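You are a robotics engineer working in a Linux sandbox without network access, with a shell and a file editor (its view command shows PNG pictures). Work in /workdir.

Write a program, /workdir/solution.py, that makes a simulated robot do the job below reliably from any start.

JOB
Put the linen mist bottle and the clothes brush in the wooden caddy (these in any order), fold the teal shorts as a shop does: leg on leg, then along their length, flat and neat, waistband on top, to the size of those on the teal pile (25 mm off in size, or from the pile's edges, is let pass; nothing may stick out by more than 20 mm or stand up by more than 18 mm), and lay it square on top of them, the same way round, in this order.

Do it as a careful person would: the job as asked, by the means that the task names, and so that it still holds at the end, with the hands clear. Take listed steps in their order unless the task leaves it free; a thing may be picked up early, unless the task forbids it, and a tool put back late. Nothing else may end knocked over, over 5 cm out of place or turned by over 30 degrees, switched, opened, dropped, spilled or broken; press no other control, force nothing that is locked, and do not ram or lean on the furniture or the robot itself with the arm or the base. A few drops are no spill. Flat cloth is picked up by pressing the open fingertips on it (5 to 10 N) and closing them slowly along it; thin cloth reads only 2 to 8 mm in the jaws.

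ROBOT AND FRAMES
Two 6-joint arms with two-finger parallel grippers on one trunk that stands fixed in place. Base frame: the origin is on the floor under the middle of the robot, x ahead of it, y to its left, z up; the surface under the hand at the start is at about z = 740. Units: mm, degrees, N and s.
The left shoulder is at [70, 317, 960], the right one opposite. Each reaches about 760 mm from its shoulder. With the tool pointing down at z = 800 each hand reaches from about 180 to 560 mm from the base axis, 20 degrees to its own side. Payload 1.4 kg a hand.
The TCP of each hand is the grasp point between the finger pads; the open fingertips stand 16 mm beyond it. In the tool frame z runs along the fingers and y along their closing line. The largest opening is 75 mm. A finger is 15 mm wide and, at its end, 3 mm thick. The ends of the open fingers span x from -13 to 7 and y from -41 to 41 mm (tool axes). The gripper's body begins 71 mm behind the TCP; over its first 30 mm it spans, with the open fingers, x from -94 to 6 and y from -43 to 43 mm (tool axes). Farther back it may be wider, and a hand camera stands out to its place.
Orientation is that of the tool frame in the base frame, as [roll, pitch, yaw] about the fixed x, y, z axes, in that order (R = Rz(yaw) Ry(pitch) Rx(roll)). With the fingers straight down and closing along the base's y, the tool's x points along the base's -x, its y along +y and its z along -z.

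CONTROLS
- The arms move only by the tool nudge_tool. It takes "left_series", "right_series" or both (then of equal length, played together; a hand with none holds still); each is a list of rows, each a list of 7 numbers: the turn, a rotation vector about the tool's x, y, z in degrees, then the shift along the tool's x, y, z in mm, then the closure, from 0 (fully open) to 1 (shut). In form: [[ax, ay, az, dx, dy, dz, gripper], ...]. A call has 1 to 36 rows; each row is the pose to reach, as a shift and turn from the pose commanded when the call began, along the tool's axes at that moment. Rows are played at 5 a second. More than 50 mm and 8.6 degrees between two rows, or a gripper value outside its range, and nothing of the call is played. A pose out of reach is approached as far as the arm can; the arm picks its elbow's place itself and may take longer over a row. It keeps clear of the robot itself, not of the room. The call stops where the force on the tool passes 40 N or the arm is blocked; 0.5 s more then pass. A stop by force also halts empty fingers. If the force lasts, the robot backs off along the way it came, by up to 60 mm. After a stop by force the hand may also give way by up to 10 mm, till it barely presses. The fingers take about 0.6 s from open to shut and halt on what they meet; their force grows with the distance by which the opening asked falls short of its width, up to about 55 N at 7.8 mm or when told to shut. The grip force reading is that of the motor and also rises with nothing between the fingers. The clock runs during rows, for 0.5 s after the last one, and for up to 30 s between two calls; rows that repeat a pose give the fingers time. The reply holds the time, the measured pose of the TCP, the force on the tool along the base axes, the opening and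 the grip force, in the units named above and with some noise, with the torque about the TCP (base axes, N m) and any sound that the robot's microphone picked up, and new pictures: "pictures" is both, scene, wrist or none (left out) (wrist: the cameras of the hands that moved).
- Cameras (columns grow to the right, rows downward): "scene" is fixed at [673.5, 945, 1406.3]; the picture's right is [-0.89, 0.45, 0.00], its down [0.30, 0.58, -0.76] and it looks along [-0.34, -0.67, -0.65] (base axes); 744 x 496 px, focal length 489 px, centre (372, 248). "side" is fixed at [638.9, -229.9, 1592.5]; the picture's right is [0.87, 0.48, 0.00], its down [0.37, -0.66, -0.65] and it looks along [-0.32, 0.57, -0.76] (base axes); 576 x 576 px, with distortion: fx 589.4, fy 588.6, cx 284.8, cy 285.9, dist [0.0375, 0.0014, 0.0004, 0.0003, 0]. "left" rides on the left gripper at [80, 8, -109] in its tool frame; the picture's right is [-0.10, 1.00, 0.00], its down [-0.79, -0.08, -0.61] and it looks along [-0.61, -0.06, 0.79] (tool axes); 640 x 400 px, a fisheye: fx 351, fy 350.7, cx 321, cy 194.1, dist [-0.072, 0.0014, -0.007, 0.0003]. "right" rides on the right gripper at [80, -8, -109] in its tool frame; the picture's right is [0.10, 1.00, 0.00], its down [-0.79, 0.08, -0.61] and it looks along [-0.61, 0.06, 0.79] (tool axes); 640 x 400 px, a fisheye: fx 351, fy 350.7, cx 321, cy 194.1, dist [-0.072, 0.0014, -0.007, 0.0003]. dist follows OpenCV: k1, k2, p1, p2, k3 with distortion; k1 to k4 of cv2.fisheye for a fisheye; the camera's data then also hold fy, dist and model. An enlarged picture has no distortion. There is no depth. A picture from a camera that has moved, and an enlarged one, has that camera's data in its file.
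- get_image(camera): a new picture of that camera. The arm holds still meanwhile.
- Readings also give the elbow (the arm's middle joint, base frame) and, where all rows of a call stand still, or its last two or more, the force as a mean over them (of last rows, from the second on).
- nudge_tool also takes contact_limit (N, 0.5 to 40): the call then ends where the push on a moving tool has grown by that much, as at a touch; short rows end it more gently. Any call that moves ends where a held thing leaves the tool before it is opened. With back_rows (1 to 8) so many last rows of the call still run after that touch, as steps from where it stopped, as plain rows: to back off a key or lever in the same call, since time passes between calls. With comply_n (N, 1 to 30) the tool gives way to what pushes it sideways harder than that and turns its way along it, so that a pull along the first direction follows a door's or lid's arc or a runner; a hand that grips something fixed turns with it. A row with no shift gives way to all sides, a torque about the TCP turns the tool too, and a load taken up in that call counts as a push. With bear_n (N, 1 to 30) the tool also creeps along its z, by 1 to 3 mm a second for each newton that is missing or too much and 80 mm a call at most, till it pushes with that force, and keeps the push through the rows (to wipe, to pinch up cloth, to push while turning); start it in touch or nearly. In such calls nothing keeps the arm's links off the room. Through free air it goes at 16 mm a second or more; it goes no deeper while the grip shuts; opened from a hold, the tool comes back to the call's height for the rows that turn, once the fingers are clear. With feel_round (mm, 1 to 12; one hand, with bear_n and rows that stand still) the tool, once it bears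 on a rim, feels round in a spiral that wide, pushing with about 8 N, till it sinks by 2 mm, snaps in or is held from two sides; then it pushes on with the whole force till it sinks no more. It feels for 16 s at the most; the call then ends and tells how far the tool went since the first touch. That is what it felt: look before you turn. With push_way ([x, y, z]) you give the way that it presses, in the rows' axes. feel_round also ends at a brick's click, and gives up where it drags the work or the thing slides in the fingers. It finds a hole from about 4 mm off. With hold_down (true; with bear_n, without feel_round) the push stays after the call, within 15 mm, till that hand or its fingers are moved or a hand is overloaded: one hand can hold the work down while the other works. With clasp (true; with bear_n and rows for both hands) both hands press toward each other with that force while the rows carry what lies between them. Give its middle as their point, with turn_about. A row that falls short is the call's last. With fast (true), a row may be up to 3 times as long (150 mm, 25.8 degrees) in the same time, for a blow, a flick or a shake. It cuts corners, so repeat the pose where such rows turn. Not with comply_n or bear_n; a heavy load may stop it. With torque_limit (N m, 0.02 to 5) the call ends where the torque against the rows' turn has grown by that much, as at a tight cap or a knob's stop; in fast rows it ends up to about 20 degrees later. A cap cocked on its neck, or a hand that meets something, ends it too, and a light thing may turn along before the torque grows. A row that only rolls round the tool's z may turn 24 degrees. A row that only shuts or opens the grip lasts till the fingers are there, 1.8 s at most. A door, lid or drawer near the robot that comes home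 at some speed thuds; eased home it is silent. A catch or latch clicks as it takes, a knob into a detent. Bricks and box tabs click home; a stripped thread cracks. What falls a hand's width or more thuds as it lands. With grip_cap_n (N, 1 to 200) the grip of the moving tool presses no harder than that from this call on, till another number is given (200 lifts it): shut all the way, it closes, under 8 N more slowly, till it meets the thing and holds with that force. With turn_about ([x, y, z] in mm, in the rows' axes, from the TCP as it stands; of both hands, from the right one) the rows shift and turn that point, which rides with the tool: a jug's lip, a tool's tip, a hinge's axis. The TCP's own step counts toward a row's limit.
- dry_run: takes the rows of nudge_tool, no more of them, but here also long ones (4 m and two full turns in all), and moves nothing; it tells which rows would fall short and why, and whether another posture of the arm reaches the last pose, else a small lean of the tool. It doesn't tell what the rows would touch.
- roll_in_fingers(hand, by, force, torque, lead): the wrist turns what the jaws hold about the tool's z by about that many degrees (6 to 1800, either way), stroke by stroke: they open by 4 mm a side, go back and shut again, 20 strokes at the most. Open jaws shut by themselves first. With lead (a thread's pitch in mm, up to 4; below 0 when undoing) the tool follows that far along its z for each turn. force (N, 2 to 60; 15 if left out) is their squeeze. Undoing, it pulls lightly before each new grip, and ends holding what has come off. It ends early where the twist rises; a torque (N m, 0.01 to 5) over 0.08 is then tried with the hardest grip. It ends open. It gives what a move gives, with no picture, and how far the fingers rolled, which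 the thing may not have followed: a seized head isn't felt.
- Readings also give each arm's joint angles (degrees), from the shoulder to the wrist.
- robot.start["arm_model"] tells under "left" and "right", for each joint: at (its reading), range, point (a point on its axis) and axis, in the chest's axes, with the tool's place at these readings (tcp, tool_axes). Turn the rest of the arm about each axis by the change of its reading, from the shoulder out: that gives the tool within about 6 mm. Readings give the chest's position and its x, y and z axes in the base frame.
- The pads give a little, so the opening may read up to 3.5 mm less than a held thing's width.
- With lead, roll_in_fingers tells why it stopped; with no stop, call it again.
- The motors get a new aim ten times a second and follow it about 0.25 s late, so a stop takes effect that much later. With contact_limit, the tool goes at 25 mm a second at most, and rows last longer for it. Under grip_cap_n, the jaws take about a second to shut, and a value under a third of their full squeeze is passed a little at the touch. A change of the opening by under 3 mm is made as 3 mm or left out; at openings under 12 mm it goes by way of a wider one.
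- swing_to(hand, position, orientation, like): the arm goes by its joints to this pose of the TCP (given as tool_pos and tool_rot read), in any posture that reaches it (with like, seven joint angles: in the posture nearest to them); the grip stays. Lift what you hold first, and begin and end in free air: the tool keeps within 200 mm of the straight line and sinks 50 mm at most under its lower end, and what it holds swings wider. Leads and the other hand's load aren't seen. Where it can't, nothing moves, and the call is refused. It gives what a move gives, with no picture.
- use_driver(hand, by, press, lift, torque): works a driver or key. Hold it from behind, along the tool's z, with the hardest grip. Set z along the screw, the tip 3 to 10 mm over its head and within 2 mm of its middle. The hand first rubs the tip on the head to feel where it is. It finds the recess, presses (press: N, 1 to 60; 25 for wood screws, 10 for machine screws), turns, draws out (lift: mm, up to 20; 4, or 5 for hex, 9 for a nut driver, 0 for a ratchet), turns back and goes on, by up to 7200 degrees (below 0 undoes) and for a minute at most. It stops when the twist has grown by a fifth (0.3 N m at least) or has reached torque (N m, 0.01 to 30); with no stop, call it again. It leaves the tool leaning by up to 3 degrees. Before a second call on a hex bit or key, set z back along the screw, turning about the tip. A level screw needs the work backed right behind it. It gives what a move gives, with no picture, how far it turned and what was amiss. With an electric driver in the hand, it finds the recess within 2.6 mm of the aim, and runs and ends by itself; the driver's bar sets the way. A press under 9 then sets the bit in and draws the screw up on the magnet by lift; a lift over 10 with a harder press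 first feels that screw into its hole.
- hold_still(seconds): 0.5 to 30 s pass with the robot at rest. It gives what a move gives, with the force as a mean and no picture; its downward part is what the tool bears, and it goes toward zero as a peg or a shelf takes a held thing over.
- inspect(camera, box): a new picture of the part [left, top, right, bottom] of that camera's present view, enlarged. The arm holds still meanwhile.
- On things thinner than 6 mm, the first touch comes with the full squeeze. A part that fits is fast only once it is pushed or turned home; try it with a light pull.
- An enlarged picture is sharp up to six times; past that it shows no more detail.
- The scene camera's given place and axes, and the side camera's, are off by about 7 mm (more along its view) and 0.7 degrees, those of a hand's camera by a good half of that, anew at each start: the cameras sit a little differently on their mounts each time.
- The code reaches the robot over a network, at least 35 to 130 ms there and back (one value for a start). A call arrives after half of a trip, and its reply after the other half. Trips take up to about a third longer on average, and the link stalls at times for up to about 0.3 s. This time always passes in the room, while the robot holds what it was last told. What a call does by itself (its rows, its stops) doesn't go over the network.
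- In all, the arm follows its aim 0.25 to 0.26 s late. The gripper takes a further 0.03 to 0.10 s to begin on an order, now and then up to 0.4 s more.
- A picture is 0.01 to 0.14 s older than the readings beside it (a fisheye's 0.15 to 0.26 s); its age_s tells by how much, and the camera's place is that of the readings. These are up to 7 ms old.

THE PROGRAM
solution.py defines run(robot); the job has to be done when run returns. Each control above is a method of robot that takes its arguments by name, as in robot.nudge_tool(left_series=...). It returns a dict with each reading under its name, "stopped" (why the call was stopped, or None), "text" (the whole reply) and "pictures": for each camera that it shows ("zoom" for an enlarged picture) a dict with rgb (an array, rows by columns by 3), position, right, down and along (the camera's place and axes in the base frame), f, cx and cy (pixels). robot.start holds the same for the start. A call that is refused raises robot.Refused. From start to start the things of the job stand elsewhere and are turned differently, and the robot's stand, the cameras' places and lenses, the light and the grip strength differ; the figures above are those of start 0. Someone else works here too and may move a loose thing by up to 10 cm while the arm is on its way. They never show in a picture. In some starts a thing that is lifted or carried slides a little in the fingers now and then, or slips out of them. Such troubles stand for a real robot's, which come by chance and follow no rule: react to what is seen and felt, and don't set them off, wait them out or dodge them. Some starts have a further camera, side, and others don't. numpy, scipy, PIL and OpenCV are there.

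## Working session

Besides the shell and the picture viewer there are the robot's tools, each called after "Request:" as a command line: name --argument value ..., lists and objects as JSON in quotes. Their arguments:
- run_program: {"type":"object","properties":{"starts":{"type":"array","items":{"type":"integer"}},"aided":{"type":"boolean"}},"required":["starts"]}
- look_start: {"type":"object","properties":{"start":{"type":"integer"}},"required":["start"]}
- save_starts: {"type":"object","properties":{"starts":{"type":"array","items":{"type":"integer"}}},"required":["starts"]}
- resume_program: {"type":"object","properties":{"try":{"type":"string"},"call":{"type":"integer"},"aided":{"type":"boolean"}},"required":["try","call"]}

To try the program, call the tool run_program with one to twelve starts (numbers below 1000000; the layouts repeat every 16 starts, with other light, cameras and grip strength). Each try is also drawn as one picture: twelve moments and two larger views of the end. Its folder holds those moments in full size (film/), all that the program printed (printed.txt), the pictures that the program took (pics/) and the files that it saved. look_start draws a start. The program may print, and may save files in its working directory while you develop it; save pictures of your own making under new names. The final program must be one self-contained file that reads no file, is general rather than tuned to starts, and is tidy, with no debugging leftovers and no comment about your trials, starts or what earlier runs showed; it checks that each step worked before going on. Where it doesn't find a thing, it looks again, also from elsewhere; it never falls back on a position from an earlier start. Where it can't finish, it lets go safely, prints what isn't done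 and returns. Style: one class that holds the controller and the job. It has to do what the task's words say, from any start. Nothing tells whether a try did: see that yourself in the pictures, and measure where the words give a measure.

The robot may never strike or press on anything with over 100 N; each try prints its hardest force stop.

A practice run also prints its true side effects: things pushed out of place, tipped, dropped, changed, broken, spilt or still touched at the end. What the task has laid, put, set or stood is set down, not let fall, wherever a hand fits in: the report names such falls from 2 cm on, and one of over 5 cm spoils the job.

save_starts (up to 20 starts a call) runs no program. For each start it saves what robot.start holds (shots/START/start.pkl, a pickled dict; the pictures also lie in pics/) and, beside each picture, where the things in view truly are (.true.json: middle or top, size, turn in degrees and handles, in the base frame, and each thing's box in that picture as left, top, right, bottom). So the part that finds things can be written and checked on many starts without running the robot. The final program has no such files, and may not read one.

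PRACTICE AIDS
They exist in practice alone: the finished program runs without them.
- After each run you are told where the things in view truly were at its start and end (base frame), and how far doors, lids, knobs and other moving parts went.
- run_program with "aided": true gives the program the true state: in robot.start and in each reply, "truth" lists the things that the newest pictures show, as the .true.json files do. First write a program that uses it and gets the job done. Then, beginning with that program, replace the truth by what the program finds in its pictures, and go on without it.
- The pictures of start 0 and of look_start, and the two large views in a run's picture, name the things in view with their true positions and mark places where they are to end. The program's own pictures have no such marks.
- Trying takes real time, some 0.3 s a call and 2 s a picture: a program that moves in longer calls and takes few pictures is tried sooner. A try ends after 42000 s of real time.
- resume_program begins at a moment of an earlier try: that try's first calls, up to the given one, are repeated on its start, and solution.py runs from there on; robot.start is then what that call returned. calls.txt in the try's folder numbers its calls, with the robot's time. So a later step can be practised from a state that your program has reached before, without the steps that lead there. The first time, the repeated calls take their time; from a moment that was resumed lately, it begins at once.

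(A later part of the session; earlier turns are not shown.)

```bash
cd /workdir; ls src dev; wc -l src/*.py
```

```text
dev:
base.py
c1.py
cal_4_scene.npy
cal_4_side.npy
calan.py
calfit.py
calres.pkl
campose.pkl
e1.py
e10.py
e2.py
e3.py
e4.py
e5.py
e6.py
e7.py
e8.py
e9.py
f1.py
f2.py
f3.py
f4.py
f5.py
f6.py
f7.py
fake.py
fitcam.py
fitcol.py
g1.py
g2.py
g3.py
geo.py
h1.py
h2.py
h3.py
h4.py
lg.py
m1.png
m2.png
mk.sh
mk2.sh
montage.py
off.py
outline.npy
piles.py
pv.py
ref.npy
show.sh
sm.sh
t1.py
t10.py
t11.py
t12.py
t13.py
t2.py
t3.py
t4.py
t5.py
t6.py
t7.py
t8.py
t9.py
tail.py
tr.py
truecal.pkl
var.py
view.py
x1.py
x2.py
x3.py
x4.py
x5.py
x6.py
x7.py
x8.py

src:
a_head.py
b_arm.py
c_move.py
d_see.py
e_find.py
f_things.py
g_fold.py
h_run.py
  107 src/a_head.py
   92 src/b_arm.py
  103 src/c_move.py
  177 src/d_see.py
  108 src/e_find.py
  162 src/f_things.py
  156 src/g_fold.py
   25 src/h_run.py
  930 total
```

```bash
cd /workdir; cat src/a_head.py src/b_arm.py src/c_move.py
```

```text
"""Put the bottle and the brush in the caddy, fold the teal shorts and lay them on the teal pile.

Units are mm, degrees and N, in the base frame. A hand's pose is the place of its fingertips
and its tool axes, corrected by a calibration that the program makes from its own pictures.
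"""
import cv2
import numpy as np
from scipy import ndimage
from scipy.spatial import cKDTree
from scipy.spatial.transform import Rotation

LEFT, RIGHT = HANDS = ("left", "right")
UP = np.array([0.0, 0.0, 1.0])
TABLE = 740.0
CLOTH = TABLE + 4       # height of the edge of cloth that lies flat
TIP = 16.0              # from the grasp point to the fingertips
OPENING = 75.0
JOINTS = [0, 1, 3, 4, 5, 6]
CELL = 2.0              # the table top is mapped in cells of this size
GRID = np.moveaxis(np.mgrid[180:840:CELL, -700:700:CELL], 0, -1)

BOTTLE, SHOULDER = 40.0, 78.0       # the bottle's diameter and the height of its shoulder
BRUSH = (90.0, 36.0, 28.0)
CADDY = (150.0, 130.0, 35.0)
CADDY_FLOOR, CADDY_WALL = TABLE + 6, 8.0

# An arm's calibration: six joint offsets, the sag of shoulder, elbow and wrist per N m of
# weight, the turn and shift of the hand camera on its mount, and a shift of the whole arm.
USUAL = np.r_[np.zeros(6), 0.07, 0.0, 1.0, np.zeros(9)]
SPREAD = np.r_[0.7, 0.8, 1.4, 2.5, 1.8, 3.0, 0.05, 0.1, 0.3, [0.3] * 3, [4.0] * 3, [20.0] * 3]

# Where the hands look from: fingertips, yaw and forward swing.
REST = {LEFT: ((260, 470, 1000), 10, 0), RIGHT: ((290, -380, 1000), 0, 0)}
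WATCH = ((390, 120, 980), 65, 38)       # from here the right hand keeps the caddy in sight
SURVEY = {LEFT: [REST[LEFT], ((270, 230, 980), 0, 0), ((400, 230, 1000), 0, 15), ((420, 290, 960), -90, 0),
                 ((360, 20, 930), 60, 0), ((470, 120, 860), -60, 0)],
          RIGHT: [((420, -170, 960), 90, 0), ((370, -80, 1000), 10, 15), ((270, -30, 980), 0, 0),
                  ((450, 0, 860), -30, 0), ((330, 80, 900), 70, 0), WATCH]}
OVER_SHORTS = {LEFT: SURVEY[LEFT][1:3], RIGHT: SURVEY[RIGHT][:3]}
OVER_PILE = [REST[RIGHT], ((450, -280, 960), -80, 0), ((400, -450, 960), 70, 0)]
OVER_THINGS = [REST[LEFT], ((400, 480, 960), 100, 0), ((380, 400, 980), 30, 0), ((270, 330, 1000), 30, 0),
               ((330, 600, 980), -40, 0)]


def way(azimuth):
    """The level unit vector at an azimuth."""
    return np.array([np.cos(np.radians(azimuth)), np.sin(np.radians(azimuth)), 0.0])


def azimuth(vector):
    return np.degrees(np.arctan2(vector[1], vector[0]))


def turn(vector):
    """The rotation matrix of a rotation vector."""
    return cv2.Rodrigues(np.radians(np.asarray(vector, float)))[0]


def turn_vector(matrix):
    return Rotation.from_matrix(matrix).as_rotvec(degrees=True)


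def pointing(yaw=0.0, ahead=0.0, aside=0.0):
    """Tool axes with the fingers down and the camera looking along yaw; the fingers then lean
    to their left by aside and are swung forward by ahead."""
    return turn(yaw * UP) @ turn([0, -ahead, 0]) @ turn([aside, 0, 0]) @ np.diag([-1.0, 1.0, -1.0])


def at_level(points, z):
    """The points, or the point, at the height z."""
    flat = np.asarray(points, float)[..., :2]
    return np.concatenate([flat, np.full_like(flat[..., :1], z)], -1)


def between(stations, step):
    """The stations after the first, each {hand: (tip, tool, grip)}, with as many more on the
    straight lines between them as keep every move within step and the turn that a row allows."""
    rows = []
    for last, new in zip(stations, stations[1:]):
        moves = {hand: (tip - last[hand][0], turn_vector(last[hand][1].T @ tool), grip - last[hand][2])
                 for hand, (tip, tool, grip) in new.items()}
        count = max(int(max(np.linalg.norm(shift) / step, np.linalg.norm(spin) / 8)) + 1
                    for shift, spin, _ in moves.values())
        rows += [{hand: (last[hand][0] + share * shift, last[hand][1] @ turn(share * spin),
                         last[hand][2] + share * closing) for hand, (shift, spin, closing) in moves.items()}
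                 for share in np.arange(1, count + 1) / count]
    return rows


def nearest_heading(heading, to, period):
    """Of the headings that differ from one by whole periods, the one nearest to another."""
    return to + (heading - to + period / 2) % period - period / 2


def largest(mask):
    """The largest connected part of a mask; all of it, if there is none."""
    labels = ndimage.label(mask)[0]
    return labels == np.bincount(labels.ravel(), labels.ravel() > 0).argmax()


def slopes_of(function, values):
    """A function's result and its slopes by each of the values."""
    result = function(values)
    return result, np.stack([(function(values + step) - result) / 0.05
                             for step in 0.05 * np.eye(len(values))], -1)


class Job:
    def __init__(self, robot):
        self.robot = robot
        self.reading = robot.start
        self.arms = {hand: self.read_model(robot.start, hand) for hand in HANDS}
        self.calibration = {hand: USUAL.copy() for hand in HANDS}
        self.goal = {hand: (*self.pose(hand), 0.0) for hand in HANDS}           # the true pose that is wanted
        self.ordered = {hand: (*self.read_pose(hand), 0.0) for hand in HANDS}   # the pose asked of the robot
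        self.caddy = self.watched = None    # its middle and heading; those as the right hand sees them
        self.bottle = None                  # where it stands in the caddy

    # ---- the arms' geometry ----

    @staticmethod
    def read_model(start, hand):
        model = start["arm_model"][hand]
        chest, axes = np.array(start["chest position"]), np.array(start["chest axes"])
        spin = np.array(model["axis"])[JOINTS] @ axes
        return {"at": np.array(model["at"])[JOINTS], "range": np.array(model["range"])[JOINTS],
                "points": np.array(model["point"])[JOINTS] @ axes + chest,
                "axes": spin / np.linalg.norm(spin, axis=1, keepdims=True),
                "tcp": np.array(model["tcp"]) @ axes + chest,
                "tool": Rotation.from_matrix((np.array(model["tool_axes"]) @ axes).T).as_matrix()}

    def forward(self, hand, joints):
        """Fingertips, tool axes, joint axes and joint points for these joint angles."""
        arm = self.arms[hand]
        frame, shift, axes, points = np.eye(3), np.zeros(3), [], []
        for axis, point, angle in zip(arm["axes"], arm["points"], joints - arm["at"]):
            axes.append(frame @ axis)
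            points.append(frame @ point + shift)
            step = turn(axis * angle)
            shift = frame @ (point - step @ point) + shift
            frame = frame @ step
        tool = frame @ arm["tool"]
        return frame @ arm["tcp"] + shift + TIP * tool[:, 2], tool, np.array(axes), np.array(points)

    def solve(self, hand, tip, tool, elbow):
        """Joint angles that put the fingertips at tip, with the axes as near to tool as the
        joints allow and the elbow bent by at least that much; and by how far they miss."""
        arm = self.arms[hand]
        low, high = arm["range"][:, 0] + 7, arm["range"][:, 1] - 7
        low[2] = elbow
        joints = np.array([azimuth(tip - arm["points"][0]) * arm["axes"][0, 2], 50, 70, 50, 90, 0])
        lever, aim = 120.0, np.array(tip, float)
        for count in range(60):
            now, axes, spins, points = self.forward(hand, joints)
            settled = count >= 12
            aim += 0.7 * settled * (tip - now)
            error = np.r_[aim - now, lever * cv2.Rodrigues(tool @ axes.T)[0].ravel()]
            slope = np.vstack([np.cross(spins, now - points).T, lever * spins.T])
            damping = (0.3 if settled else 0.05) * lever ** 2 * np.eye(6)
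            free = np.ones(6, bool)
            for _ in range(3):
                part = slope * free
                step = np.degrees(np.linalg.solve(part.T @ part + damping, part.T @ error))
                free &= ~((joints <= low) & (step < 0) | (joints >= high) & (step > 0))
            if np.abs(step).max() < 0.02 and np.linalg.norm(tip - now) < 0.2:
                break
            joints = np.clip(joints + step * min(1, 25 / (np.abs(step).max() + 1e-9)), low, high)
        return joints, np.linalg.norm(tip - self.forward(hand, joints)[0])

    def posture(self, hand, tip, tool):
        """As solve; the arm is stretched out only where it has to be."""
        joints, miss = self.solve(hand, tip, tool, 36)
        if miss > 1 or self.forward(hand, joints)[1][2, 2] > -0.45:
            joints, miss = self.solve(hand, tip, tool, 22)
        return joints, miss

    def corrected(self, hand, joints, tip, tool, calibration, sense=1):
        """The true pose for a pose as read; with sense -1 the other way round."""
        tip0, tool0, axes, points = self.forward(hand, joints)
        torque = np.zeros(6)
        for middle, mass, borne in (((points[1] + points[2]) / 2, 1.5, 2),
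                                    ((points[2] + points[3]) / 2, 1.2, 3),
                                    ((points[4] + tip0) / 2, 1.3, 6)):
            torque[:borne] += (axes * np.cross(middle - points, -9.81e-3 * mass * UP)).sum(1)[:borne]
        slack = calibration[:6] + np.r_[0, calibration[6:9], calibration[8], 0] * torque
        tip1, tool1 = self.forward(hand, joints + sense * slack)[:2]
        return tip + tip1 - tip0 + sense * calibration[15:], tool1 @ tool0.T @ tool

    def read_joints(self, hand):
        return np.array(self.reading[hand + "_joint angles"])[JOINTS]

    def read_pose(self, hand):
        tool = Rotation.from_euler("xyz", self.reading[hand + "_tool_rot"], degrees=True).as_matrix()
        return np.array(self.reading[hand + "_tool_pos"]) + TIP * tool[:, 2], tool

    def pose(self, hand):
        return self.corrected(hand, self.read_joints(hand), *self.read_pose(hand),
                              self.calibration[hand])


    # ---- moving ----

    def gap(self, hand):
        return self.reading[hand + "_finger_gap"]

    def joints_for(self, hand, tip, tool):
        """The joint readings at which the fingertips truly are at tip, with axes near to tool."""
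        joints = self.posture(hand, tip, tool)[0]
        return self.posture(hand, *self.corrected(hand, joints, tip, tool, self.calibration[hand], -1))[0]

    def follow(self, stations, speed=200, **options):
        """Move on straight lines through stations, each {hand: (tip, tool, grip)}.
        Tells whether the hands got to the last one."""
        rows = [{hand: (*self.forward(hand, self.joints_for(hand, tip, tool))[:2], grip)
                 for hand, (tip, tool, grip) in station.items()}
                for station in between([self.goal, *stations], speed / 5)]
        rows = between([self.ordered, *rows], 47)
        for chunk in (rows[first:first + 36] for first in range(0, len(rows), 36)):
            series = {hand + "_series": [self.row(hand, *row[hand]) for row in chunk] for hand in chunk[0]}
            self.reading = self.robot.nudge_tool(**series, **options)
            self.ordered.update(chunk[-1])
            if self.reading["stopped"] or any("out of reach" in key for key in self.reading):
                for hand, (_, _, grip) in chunk[-1].items():
                    self.ordered[hand] = (*self.read_pose(hand), grip)
                    self.goal[hand] = (*self.pose(hand), grip)
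                return False
        self.goal.update(stations[-1])
        return True

    def row(self, hand, tip, tool, grip):
        """A pose as a row of nudge_tool."""
        last_tip, last_tool, _ = self.ordered[hand]
        shift = tip - last_tip - TIP * (tool - last_tool)[:, 2]
        return np.r_[turn_vector(last_tool.T @ tool), last_tool.T @ shift, np.clip(grip, 0, 1)].tolist()

    def passable(self, hand, tips, tool):
        """Tells whether an arm gets to these places without meeting the robot."""
        rows = [self.row(hand, *self.forward(hand, self.joints_for(hand, tip, tool))[:2], 0) for tip in tips]
        return "would meet" not in self.robot.dry_run(**{hand + "_series": rows})["text"]

    def move(self, hand, tip=None, tool=None, grip=None, **options):
        """Move one hand; what is left out stays as it is."""
        station = (old if new is None else new for old, new in zip(self.goal[hand], (tip, tool, grip)))
        return self.follow([{hand: tuple(station)}], **options)

    def swing(self, hand, tip, tool):
        """Take a hand through free air by its joints, or else on a straight line."""
        tip, grip = np.array(tip, float), self.goal[hand][2]
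        joints = self.joints_for(hand, tip, tool)
        read_tip, read_tool = self.forward(hand, joints)[:2]
        try:
            self.reading = self.robot.swing_to(
                hand=hand, position=(read_tip - TIP * read_tool[:, 2]).tolist(), like=np.insert(joints, 2, 0).tolist(),
                orientation=Rotation.from_matrix(read_tool).as_euler("xyz", degrees=True).tolist())
        except self.robot.Refused:
            return self.move(hand, tip, tool)
        if self.reading["stopped"]:
            self.goal[hand], self.ordered[hand] = (*self.pose(hand), grip), (*self.read_pose(hand), grip)
            return False
        self.goal[hand], self.ordered[hand] = (tip, tool, grip), (read_tip, read_tool, grip)
        return True

    def rest(self, hand):
        tip, yaw, ahead = REST[hand]
        if np.linalg.norm(self.goal[hand][0] - tip) > 1:
            self.swing(hand, tip, pointing(yaw, ahead))

    def reckon(self, hand, shift):
        """Take note that the robot has shifted a hand's aim by itself."""
        for poses in (self.goal, self.ordered):
            poses[hand] = (poses[hand][0] + shift, *poses[hand][1:])

    def catch_up(self):
        """In free air the hands come to rest near their aims; this tells where those really are."""
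        for hand in HANDS:
            off = self.read_pose(hand)[0] - self.ordered[hand][0]
            if np.linalg.norm(off) > 3.5:
                self.reckon(hand, off)

    def press(self, hand, force):
        """Bear straight down with the fingertips."""
        down = -self.ordered[hand][1].T @ UP
        done = self.follow([{hand: self.goal[hand]}] * 9, bear_n=force, push_way=down.tolist())
        if done:
            self.reckon(hand, UP * (self.read_pose(hand)[0][2] - self.ordered[hand][0][2] - 3))

    def pinch(self, hand, sweep=0):
        """Press the open fingertips on cloth and close them slowly along it. With sweep 1 the
        finger on the left stays where it is, with -1 that on the right."""
        self.press(hand, 8)
        tip, tool, first = self.goal[hand]
        across = at_level(tool[:, 1], 0)
        for _ in range(3):
            now = 1 - self.gap(hand) / OPENING
            grips = np.linspace(now, 0.84, int(max(0.84 - now, 0) * OPENING / 6) + 2)[1:]
            # Rows that only close wait for the fingers, so each of them also moves the hand a little.
            stations = [{hand: (tip + (sweep * across * OPENING / 2 * (grip - first) if sweep
                                       else np.cross(across, UP) * (count % 2)), tool, grip)}
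                        for count, grip in enumerate(grips)]
            if now > 0.79 or self.follow(stations):
                break
        self.move(hand, grip=1)
```

```bash
cd /workdir; cat src/g_fold.py src/h_run.py dev/tail.py dev/var.py dev/x5.py dev/mk2.sh
```

```text
    # ---- the shorts ----

    def fold_leg_on_leg(self, shorts):
        """Take the shorts by their centre line, let both legs hang together and lay them down."""
        heading, hem, crotch, waist, _ = shorts
        ahead, left = way(heading), way(heading + 90)

        # The left hand lifts the crotch, which stands the inner edges of both legs face to face.
        self.rest(RIGHT)
        seam, slanted = hem + 77 * ahead, pointing(heading - 10, 0, 38)
        self.swing(LEFT, at_level(crotch + 20 * ahead, TABLE + 75), pointing(heading))
        self.swing(RIGHT, at_level(seam - 62 * left, TABLE + 106), slanted)
        self.move(LEFT, at_level(crotch + 20 * ahead, TABLE + 16), grip=0.42)
        self.pinch(LEFT)
        self.note("crotch")
        self.move(LEFT, at_level(crotch + 50 * ahead, TABLE + 83), pointing(heading, -6), speed=100)
        self.catch_up()

        # The right hand takes both edges near the hem, the left hand goes on to the waistband.
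        self.follow([{RIGHT: (at_level(seam - 24 * left, TABLE + 76), slanted, 0.15)},
                     {RIGHT: (at_level(seam + P["bite"] * left, TABLE + 26), slanted, 0.15)}], speed=150)
        self.move(RIGHT, grip=1)
        self.note("seam", RIGHT)
        self.move(LEFT, at_level(crotch + 45 * ahead, TABLE + 42), pointing(heading, -6, -10), speed=150)
        self.move(LEFT, grip=0.6)
        reaching = pointing(heading, 42)
        self.follow([{LEFT: (at_level(crotch + 60 * ahead + 8 * left, TABLE + 85), pointing(heading, -6, -18), 0.6)},
                     {LEFT: (at_level(crotch + 130 * ahead + 15 * left, TABLE + 115), pointing(heading, 0, -15), 0.25)},
                     {LEFT: (at_level(waist - 62 * ahead, TABLE + 98), reaching, 0.25)},
                     {LEFT: (at_level(waist - 22 * ahead, TABLE + 23), reaching, 0.25)}], speed=170)
        self.pinch(LEFT)
        self.note("waist", LEFT)

        span = np.linalg.norm(waist - hem) - 58

        def held(tip, yaw, roll=30, slack=0, slant=0, droop=-4):
            level = np.sqrt((span - slack) ** 2 - droop ** 2)
            return {RIGHT: (tip, pointing(yaw, 0, slant), 1),
                    LEFT: (tip + level * way(yaw) - droop * UP, turn(-roll * way(yaw)) @ pointing(yaw, 42), 1)}

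        self.follow([held(at_level(seam - 15 * ahead, TABLE + 59), heading, 10, 7, 32)], speed=150)
        self.catch_up()
        start, end = np.array([250, -170, 0]), np.array([290, 235, 0])

        def laying(share):
            z, droop = (np.interp(share, [0, 0.18, 0.5, 1], values) for values in ([315, 268, 190, 16], [59, 61, 40, -4]))
            return held(at_level(start + share * (end - start), TABLE + z), 21 - 13 * share, droop=droop)

        self.follow([held(np.array([262, 20, TABLE + 174]), 12, 30, 0, 12), laying(0)])
        self.reading = self.robot.hold_still(seconds=P["wait"])
        self.note("hang")
        self.follow([laying(share) for share in np.linspace(0, 1, 19)[1:]], speed=230)
        self.note("laid")
        self.follow([{hand: (*self.goal[hand][:2], 0.55) for hand in HANDS}])
        ways = {LEFT: ([0, 25, 35], [0, 40, 70], [-10, 40, 140]), RIGHT: ([0, 18, 25], [0, 5, 60], [-10, -50, 130])}
        self.follow([{hand: (self.goal[hand][0] + ways[hand][step], self.goal[hand][1], grip) for hand in HANDS}
                     for step, grip in enumerate((0.55, 0.55, 0))])

    def lay_plan(self, pile, span):
        """Where the left fingertips end, where they are while the shorts are turned, and the
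        heading at which the shorts are laid down there."""
        corner, heading, _, _ = pile
        end = corner + P["u"] * way(heading) - P["v"] * way(heading + 90)

        def reach(hand, tip):
            return np.linalg.norm((tip - self.arms[hand]["points"][0])[:2])

        for pull in np.arange(P["pull"], -1, -5):
            pivot = end + pull * way(heading)
            for yaw in heading + np.arange(P["least"], P["most"] + 1, 2):
                start = pivot + P["stroke"] * way(yaw)
                if reach(LEFT, pivot) < 735 and reach(RIGHT, start - span * way(yaw + 90)) < P["reach"]:
                    return end, pivot, yaw
        return end, pivot, yaw

    def shows_teal(self, view, points):
        """The share of these points that a view shows as teal."""
        teal = self.colours(view)["teal"][0].astype(np.uint8)
        return cv2.remap(teal, self.project(view, points), None, cv2.INTER_NEAREST).mean()

    def take_outer_edges(self, edge, heading):
        """With the right hand, sweep the loose edges of both legs against a finger that pins them."""
        ahead, left = way(heading), way(heading + 90)
        for more in (0, 15, 25, 35):
            lean = P["rlean"] if not more else 0
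            tool, tip = pointing(heading, 0, lean), edge + (P["inset"] + more - P["opening"] / 2) * left
            self.move(RIGHT, at_level(tip, TABLE + 25), tool, 1 - P["opening"] / OPENING)
            self.pinch(RIGHT, 1)
            down = self.goal[RIGHT][0]
            self.move(RIGHT, down + 65 * UP + 30 * left, speed=120)
            # A leg that has not come along still lies on the table beside the fingers.
            beside = at_level(down, CLOTH) + np.moveaxis(np.mgrid[20:70:4, -5:20:2], 0, -1) @ [ahead, left]
            share = self.shows_teal(self.view(RIGHT), beside)
            self.note("edge"); print("   share", lean, round(share, 2))
            if self.gap(RIGHT) > 3 and share < 0.3:
                return down
            self.move(RIGHT, at_level(edge + 20 * left, TABLE + 14), speed=120)
            self.move(RIGHT, grip=0.6)
            self.move(RIGHT, at_level(edge - 20 * left, TABLE + 60))
        raise RuntimeError("the outer edges of the shorts could not be picked up")

    def fold_onto_pile(self, halved, pile):
        """Take the shorts by both ends of the cross fold, let the halves hang together, lay them
        down aslant over the pile's corner with the waistband on top, and turn them square."""
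        corner, heading, cloth = halved
        ahead, left = way(heading), way(heading + 90)
        below = P["below"]
        width = np.percentile(cloth[np.abs(cloth[:, 0] - below - P["skew"]) < 6, 1], 99)
        fold, edge = corner - below * ahead - 7 * left, corner - (below + P["skew"]) * ahead - width * left
        self.swing(RIGHT, at_level(edge, TABLE + 80), pointing(heading))
        self.swing(LEFT, at_level(fold, TABLE + 80), pointing(heading, 0, -10))
        self.move(LEFT, at_level(fold, TABLE + 25), grip=0.33)
        self.pinch(LEFT, -1)
        tip = self.pose(LEFT)[0]
        span = np.linalg.norm((tip - self.take_outer_edges(edge, heading))[:2])

        def held(tip, yaw, z, lean=50, taut=P["taut"]):
            tip = at_level(tip, z)
            return {LEFT: (tip, pointing(yaw, 0, -lean), 1),
                    RIGHT: (tip - (span + taut) * way(yaw + 90), pointing(yaw, P["rpitch"], 17), 1)}

        self.follow([held(tip, heading, TABLE + 80, 35, 0)], speed=150)
        self.catch_up()
        end, stop, yaw = self.lay_plan(pile, span + P["taut"])
        start, high, low = stop + P["stroke"] * way(yaw), P["high"], P["low"]
        print("plan", end.round(), round(pile[1], 1), round(yaw), stop.round(), "span", round(span), "width", round(width))
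        self.follow([held(tip + 70 * ahead - 60 * left, heading, TABLE + 240), held(start, yaw, high)])
        self.reading = self.robot.hold_still(seconds=P["wait"])
        self.note("hang2", RIGHT); self.tellp("hang2")
        self.follow([held(start + share * (stop - start), yaw, np.interp(share, [0, P["s2"], 1], [high, high - P["d2"], low]))
                     for share in np.linspace(0, 1, 15)[1:]], speed=230)
        self.note("laid2", RIGHT); self.tellp("laid2")
        last = pile[1] - P["lag"]
        self.follow([held(stop, between_, low - 2) for between_ in np.linspace(yaw, last, int((yaw - last) / 3.2) + 2)[1:]])
        self.note("swung", RIGHT); self.tellp("swung")
        self.follow([held(end, pile[1], low - 2)], speed=100)
        self.note("turned", RIGHT); self.tellp("turned")
        ahead, left = way(pile[1]), way(pile[1] + 90)
        self.follow([{hand: (*self.goal[hand][:2], 0.75) for hand in HANDS}])
        ways = {LEFT: (55 * left + 15 * UP, 115 * left + 95 * UP), RIGHT: (30 * UP - 40 * left, 110 * UP - 40 * left)}
        self.follow([{hand: (self.goal[hand][0] + ways[hand][step], self.goal[hand][1], 0.75) for hand in HANDS}
                     for step in (0, 1)], speed=120)
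        self.move(LEFT, grip=0)
        self.rest(LEFT)

    def flatten(self, pile):
        """Press the cross fold flat with the shut fingertips."""
        corner, heading, _, _ = pile
        self.move(RIGHT, grip=1)
        for across in (265, 225, 185, 145, 105, 65, 25):
            spot = corner + P["pu"] * way(heading) - across * way(heading + 90)
            self.follow([{RIGHT: (at_level(spot, TABLE + z), pointing(heading), 1)} for z in (95, 55)])
            self.press(RIGHT, 12)
            self.move(RIGHT, at_level(spot, TABLE + 95))
        self.move(RIGHT, at_level(spot, TABLE + 160), grip=0)

    def work(self):
        views = self.look_round(SURVEY)
        self.calibrate(views)
        self.rest(RIGHT)
        self.stow("bottle", self.find_bottle, TABLE + 72, BOTTLE)
        self.stow("brush", self.find_brush, TABLE + 21, BRUSH[1])
        self.note("stowed")
        shorts = self.find_open_shorts(self.look_round(OVER_SHORTS))
        print("shorts", np.round(np.hstack(shorts)))
        self.fold_leg_on_leg(shorts)
        halved = self.find_halved_shorts(self.look_round(OVER_SHORTS))
        self.note("halved")
        print("halved", halved[0].round(), round(halved[1], 1), halved[2].min(0).round(), halved[2].max(0).round())
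        pile = self.find_pile(self.look_round({RIGHT: OVER_PILE}), halved[0])
        print("pile", np.round(np.hstack(pile)))
        self.note("pile")
        self.fold_onto_pile(halved, pile)
        self.move(RIGHT, grip=0)
        self.look_round({RIGHT: OVER_PILE[:1]})
        self.note("released")
        self.swing(RIGHT, at_level(pile[0] - 250 * way(pile[1] + 90), TABLE + 130), pointing(pile[1]))
        self.flatten(pile)
        self.look_round({RIGHT: OVER_PILE})
        self.note("end")


import types, sys, os, pickle, time, traceback, re
np.set_printoptions(suppress=True, linewidth=200)
P = dict(u=42, v=25, stroke=290, reach=725, least=30, most=86, below=258, skew=0, high=1005, low=790, lag=6, pull=35, y1=-170, h1=318, e1=1.15, bite=2, wait=1.0, inset=60, opening=74, rlean=3,
         yaw1=21, droop=62, s1=0.3, d1=45, s2=0.45, d2=60, taut=12, rpitch=10, swings=(-18, 14, -10, 6, 0), pu=20)
START = int(os.getcwd().split('start')[-1]) if 'start' in os.getcwd() else 0


class Dev(Job):
    def __init__(self, robot):
        super().__init__(types.SimpleNamespace(start=robot.start, Refused=robot.Refused))
        self.w0 = time.time(); self.views = []; self.trail = []; self.notes = []; self.truth = {}; self.calls = 0; self.stage = 'start'
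        self.seen(robot.start); self.calls = 0
        for name in ('get_image', 'nudge_tool', 'swing_to', 'hold_still', 'dry_run', 'inspect'):
            setattr(self.robot, name, self.wrap(name, getattr(robot, name, None)))

    def wrap(self, name, f):
        def call(**k):
            try: r = f(**k)
            except self.robot.Refused as e:
                print('  REFUSED', self.calls, self.stage, name, str(e)[:200]); raise
            self.seen(r); return r
        return call

    def seen(self, reply):
        self.calls += 1
        things = reply.get('truth') or []
        if reply.get('pictures'):
            for name in {t['name'] for t in things}:
                new = [t for t in things if t['name'] == name]; old = self.truth.get(name); self.truth[name] = new
                c = lambda t: np.array(t.get('centre', t.get('top')))
                if old and name != 'teal shorts' and len(old) == len(new) and np.linalg.norm(c(old[0]) - c(new[0])) > 8: print('  MOVED', self.calls, name, c(old[0]), c(new[0]), new[0].get('yaw'), new[0].get('tilt'))
        if reply.get('stopped'): print('  STOP', self.calls, self.stage, reply['stopped'][:60])
        for k in reply:
            if 'out of reach' in k: print('  SHORT', self.calls, self.stage, k[:5], reply[k][:150])
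        if 'left_tool_pos' in reply: self.trail.append((self.calls, {k: v for k, v in reply.items() if k not in ('pictures', 'truth', 'text', 'arm_model')}))

    def view(self, hand):
        v = super().view(hand)
        self.views.append(dict(v, rgb=cv2.imencode('.png', v['rgb'])[1], stage=self.stage, call=self.calls))
        return v

    def note(self, tag, *hands):
        self.stage = tag
        for h in hands: self.view(h)
        r = self.reading
        self.notes.append(dict(tag=tag, call=self.calls, truth=dict(self.truth), pose={h: self.pose(h) for h in HANDS}, goal=dict(self.goal), ordered=dict(self.ordered), gap={h: self.gap(h) for h in HANDS}, views=len(self.views)))
        print(tag, self.calls, 't', round(r['t']), 'w', round(time.time() - self.w0), *[f"{h[0]}{self.pose(h)[0].round().astype(int)} {self.gap(h)}/{r[h + '_gripper_force']:.0f}" for h in HANDS])

    def peek(self):
        self.robot.get_image(camera='scene'); self.tell()

    def tell(self):
        t = self.truth['teal shorts'][0]; print('TRUE', np.round(t['own_corners']).astype(int).tolist(), t['neck'], t['top_z'])

    def tellp(self, tag=''):
        t = self.truth['teal shorts'][0]; ps = self.truth['folded teal shorts']; p = max(ps, key=lambda p: p.get('centre', p.get('top'))[2])
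        h = (p['yaw'] + 90 + 90) % 180 - 90; c = at_level(p.get('centre', p.get('top')), 0) - 139 * way(h) + 158.5 * way(h + 90)
        f = lambda q: [round((q - c) @ way(h)), round((q - c) @ way(h + 90)), round(q[2])]
        print('UV', tag, 'hem', *[f(np.array(q)) for q in t['own_corners'][:2]], 'waist', *[f(np.array(q)) for q in t['own_corners'][2:]], 'neck', f(np.array(t['neck'])), 'top', t['top_z'], *(['C'] + [f(np.array(q)) for q in t['corners']] if tag == 'end' else []), 'pile', c[:2].round(), round(h, 1))

    def save(self):
        pickle.dump(dict(views=self.views, trail=self.trail, notes=self.notes, cal=self.calibration, P=P, start={k: v for k, v in self.robot.start.items() if k != 'pictures'}), open('log.pkl', 'wb'))


RESUME = {}


def run(robot):
    out, sys.stdout = sys.stdout, open('log.txt', 'w', buffering=1)
    if START in RESUME:
        d = pickle.load(open(f'/workdir/runs/{RESUME[START][0]}_start{START}/log.pkl', 'rb')); n = [n for n in d['notes'] if n['tag'] == RESUME[START][1]][-1]
        class Proxy:
            start = d['start']
            def __getattr__(s, k): return getattr(robot, k)
        job = Dev(Proxy()); job.calibration = d['cal']; job.goal = dict(n['goal']); job.ordered = dict(n['ordered']); job.truth = dict(n['truth'])
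        job.old = [dict(v, rgb=cv2.imdecode(v['rgb'], 1)) for v in d['views'][:n['views']]]; job.N = {n['tag']: n for n in d['notes']}
        job.reading = job.robot.hold_still(seconds=0.5)
    else:
        job = Dev(robot)
    try:
        job.work()
    except Exception:
        traceback.print_exc(file=sys.stdout); print('CRASH', file=out)
    job.save(); sys.stdout = out

B = dict(opening=42, inset=62, rlean=0); C = dict(opening=54, inset=60, rlean=1)
VAR = {0: {}, 1: B, 2: C, 3: B, 4: {}, 7: dict(rpitch=28), 12: dict(B, rpitch=28), 14: C}

def work(self):
    P.update(VAR.get(START, {}))
    views = self.look_round(SURVEY); self.calibrate(views)
    self.fold_leg_on_leg(self.find_open_shorts(views))
    halved = self.find_halved_shorts(self.look_round(OVER_SHORTS))
    self.note("halved"); self.tell()
    print("halved", halved[0].round(), round(halved[1], 1), halved[2].min(0).round(), halved[2].max(0).round())
    pile = self.find_pile(self.look_round({RIGHT: OVER_PILE}), halved[0])
    print("pile", np.round(np.hstack(pile)))
    self.note("pile"); self.tellp('before')
    self.fold_onto_pile(halved, pile)
    self.move(RIGHT, grip=0)
    self.look_round({RIGHT: OVER_PILE[:1]})
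    self.note("released"); self.tellp('released')
    self.swing(RIGHT, at_level(pile[0] - 250 * way(pile[1] + 90), TABLE + 130), pointing(pile[1]))
    self.flatten(pile)
    at = lambda u, v, z: at_level(pile[0] + u * way(pile[1]) + v * way(pile[1] + 90), z); h = pile[1]
    self.look_round({RIGHT: [(at(0, -200, 960), h, -12), (at(100, -40, 960), h - 80, -10), (at(90, -290, 960), h + 70, -10)]})
    self.note("end"); self.tellp('end')
Dev.work = work
#!/bin/bash
cd /workdir; cat src/[a-h]_*.py "${@:-dev/tail.py}" > solution.py; python3 -m py_compile solution.py && wc -l solution.py
```

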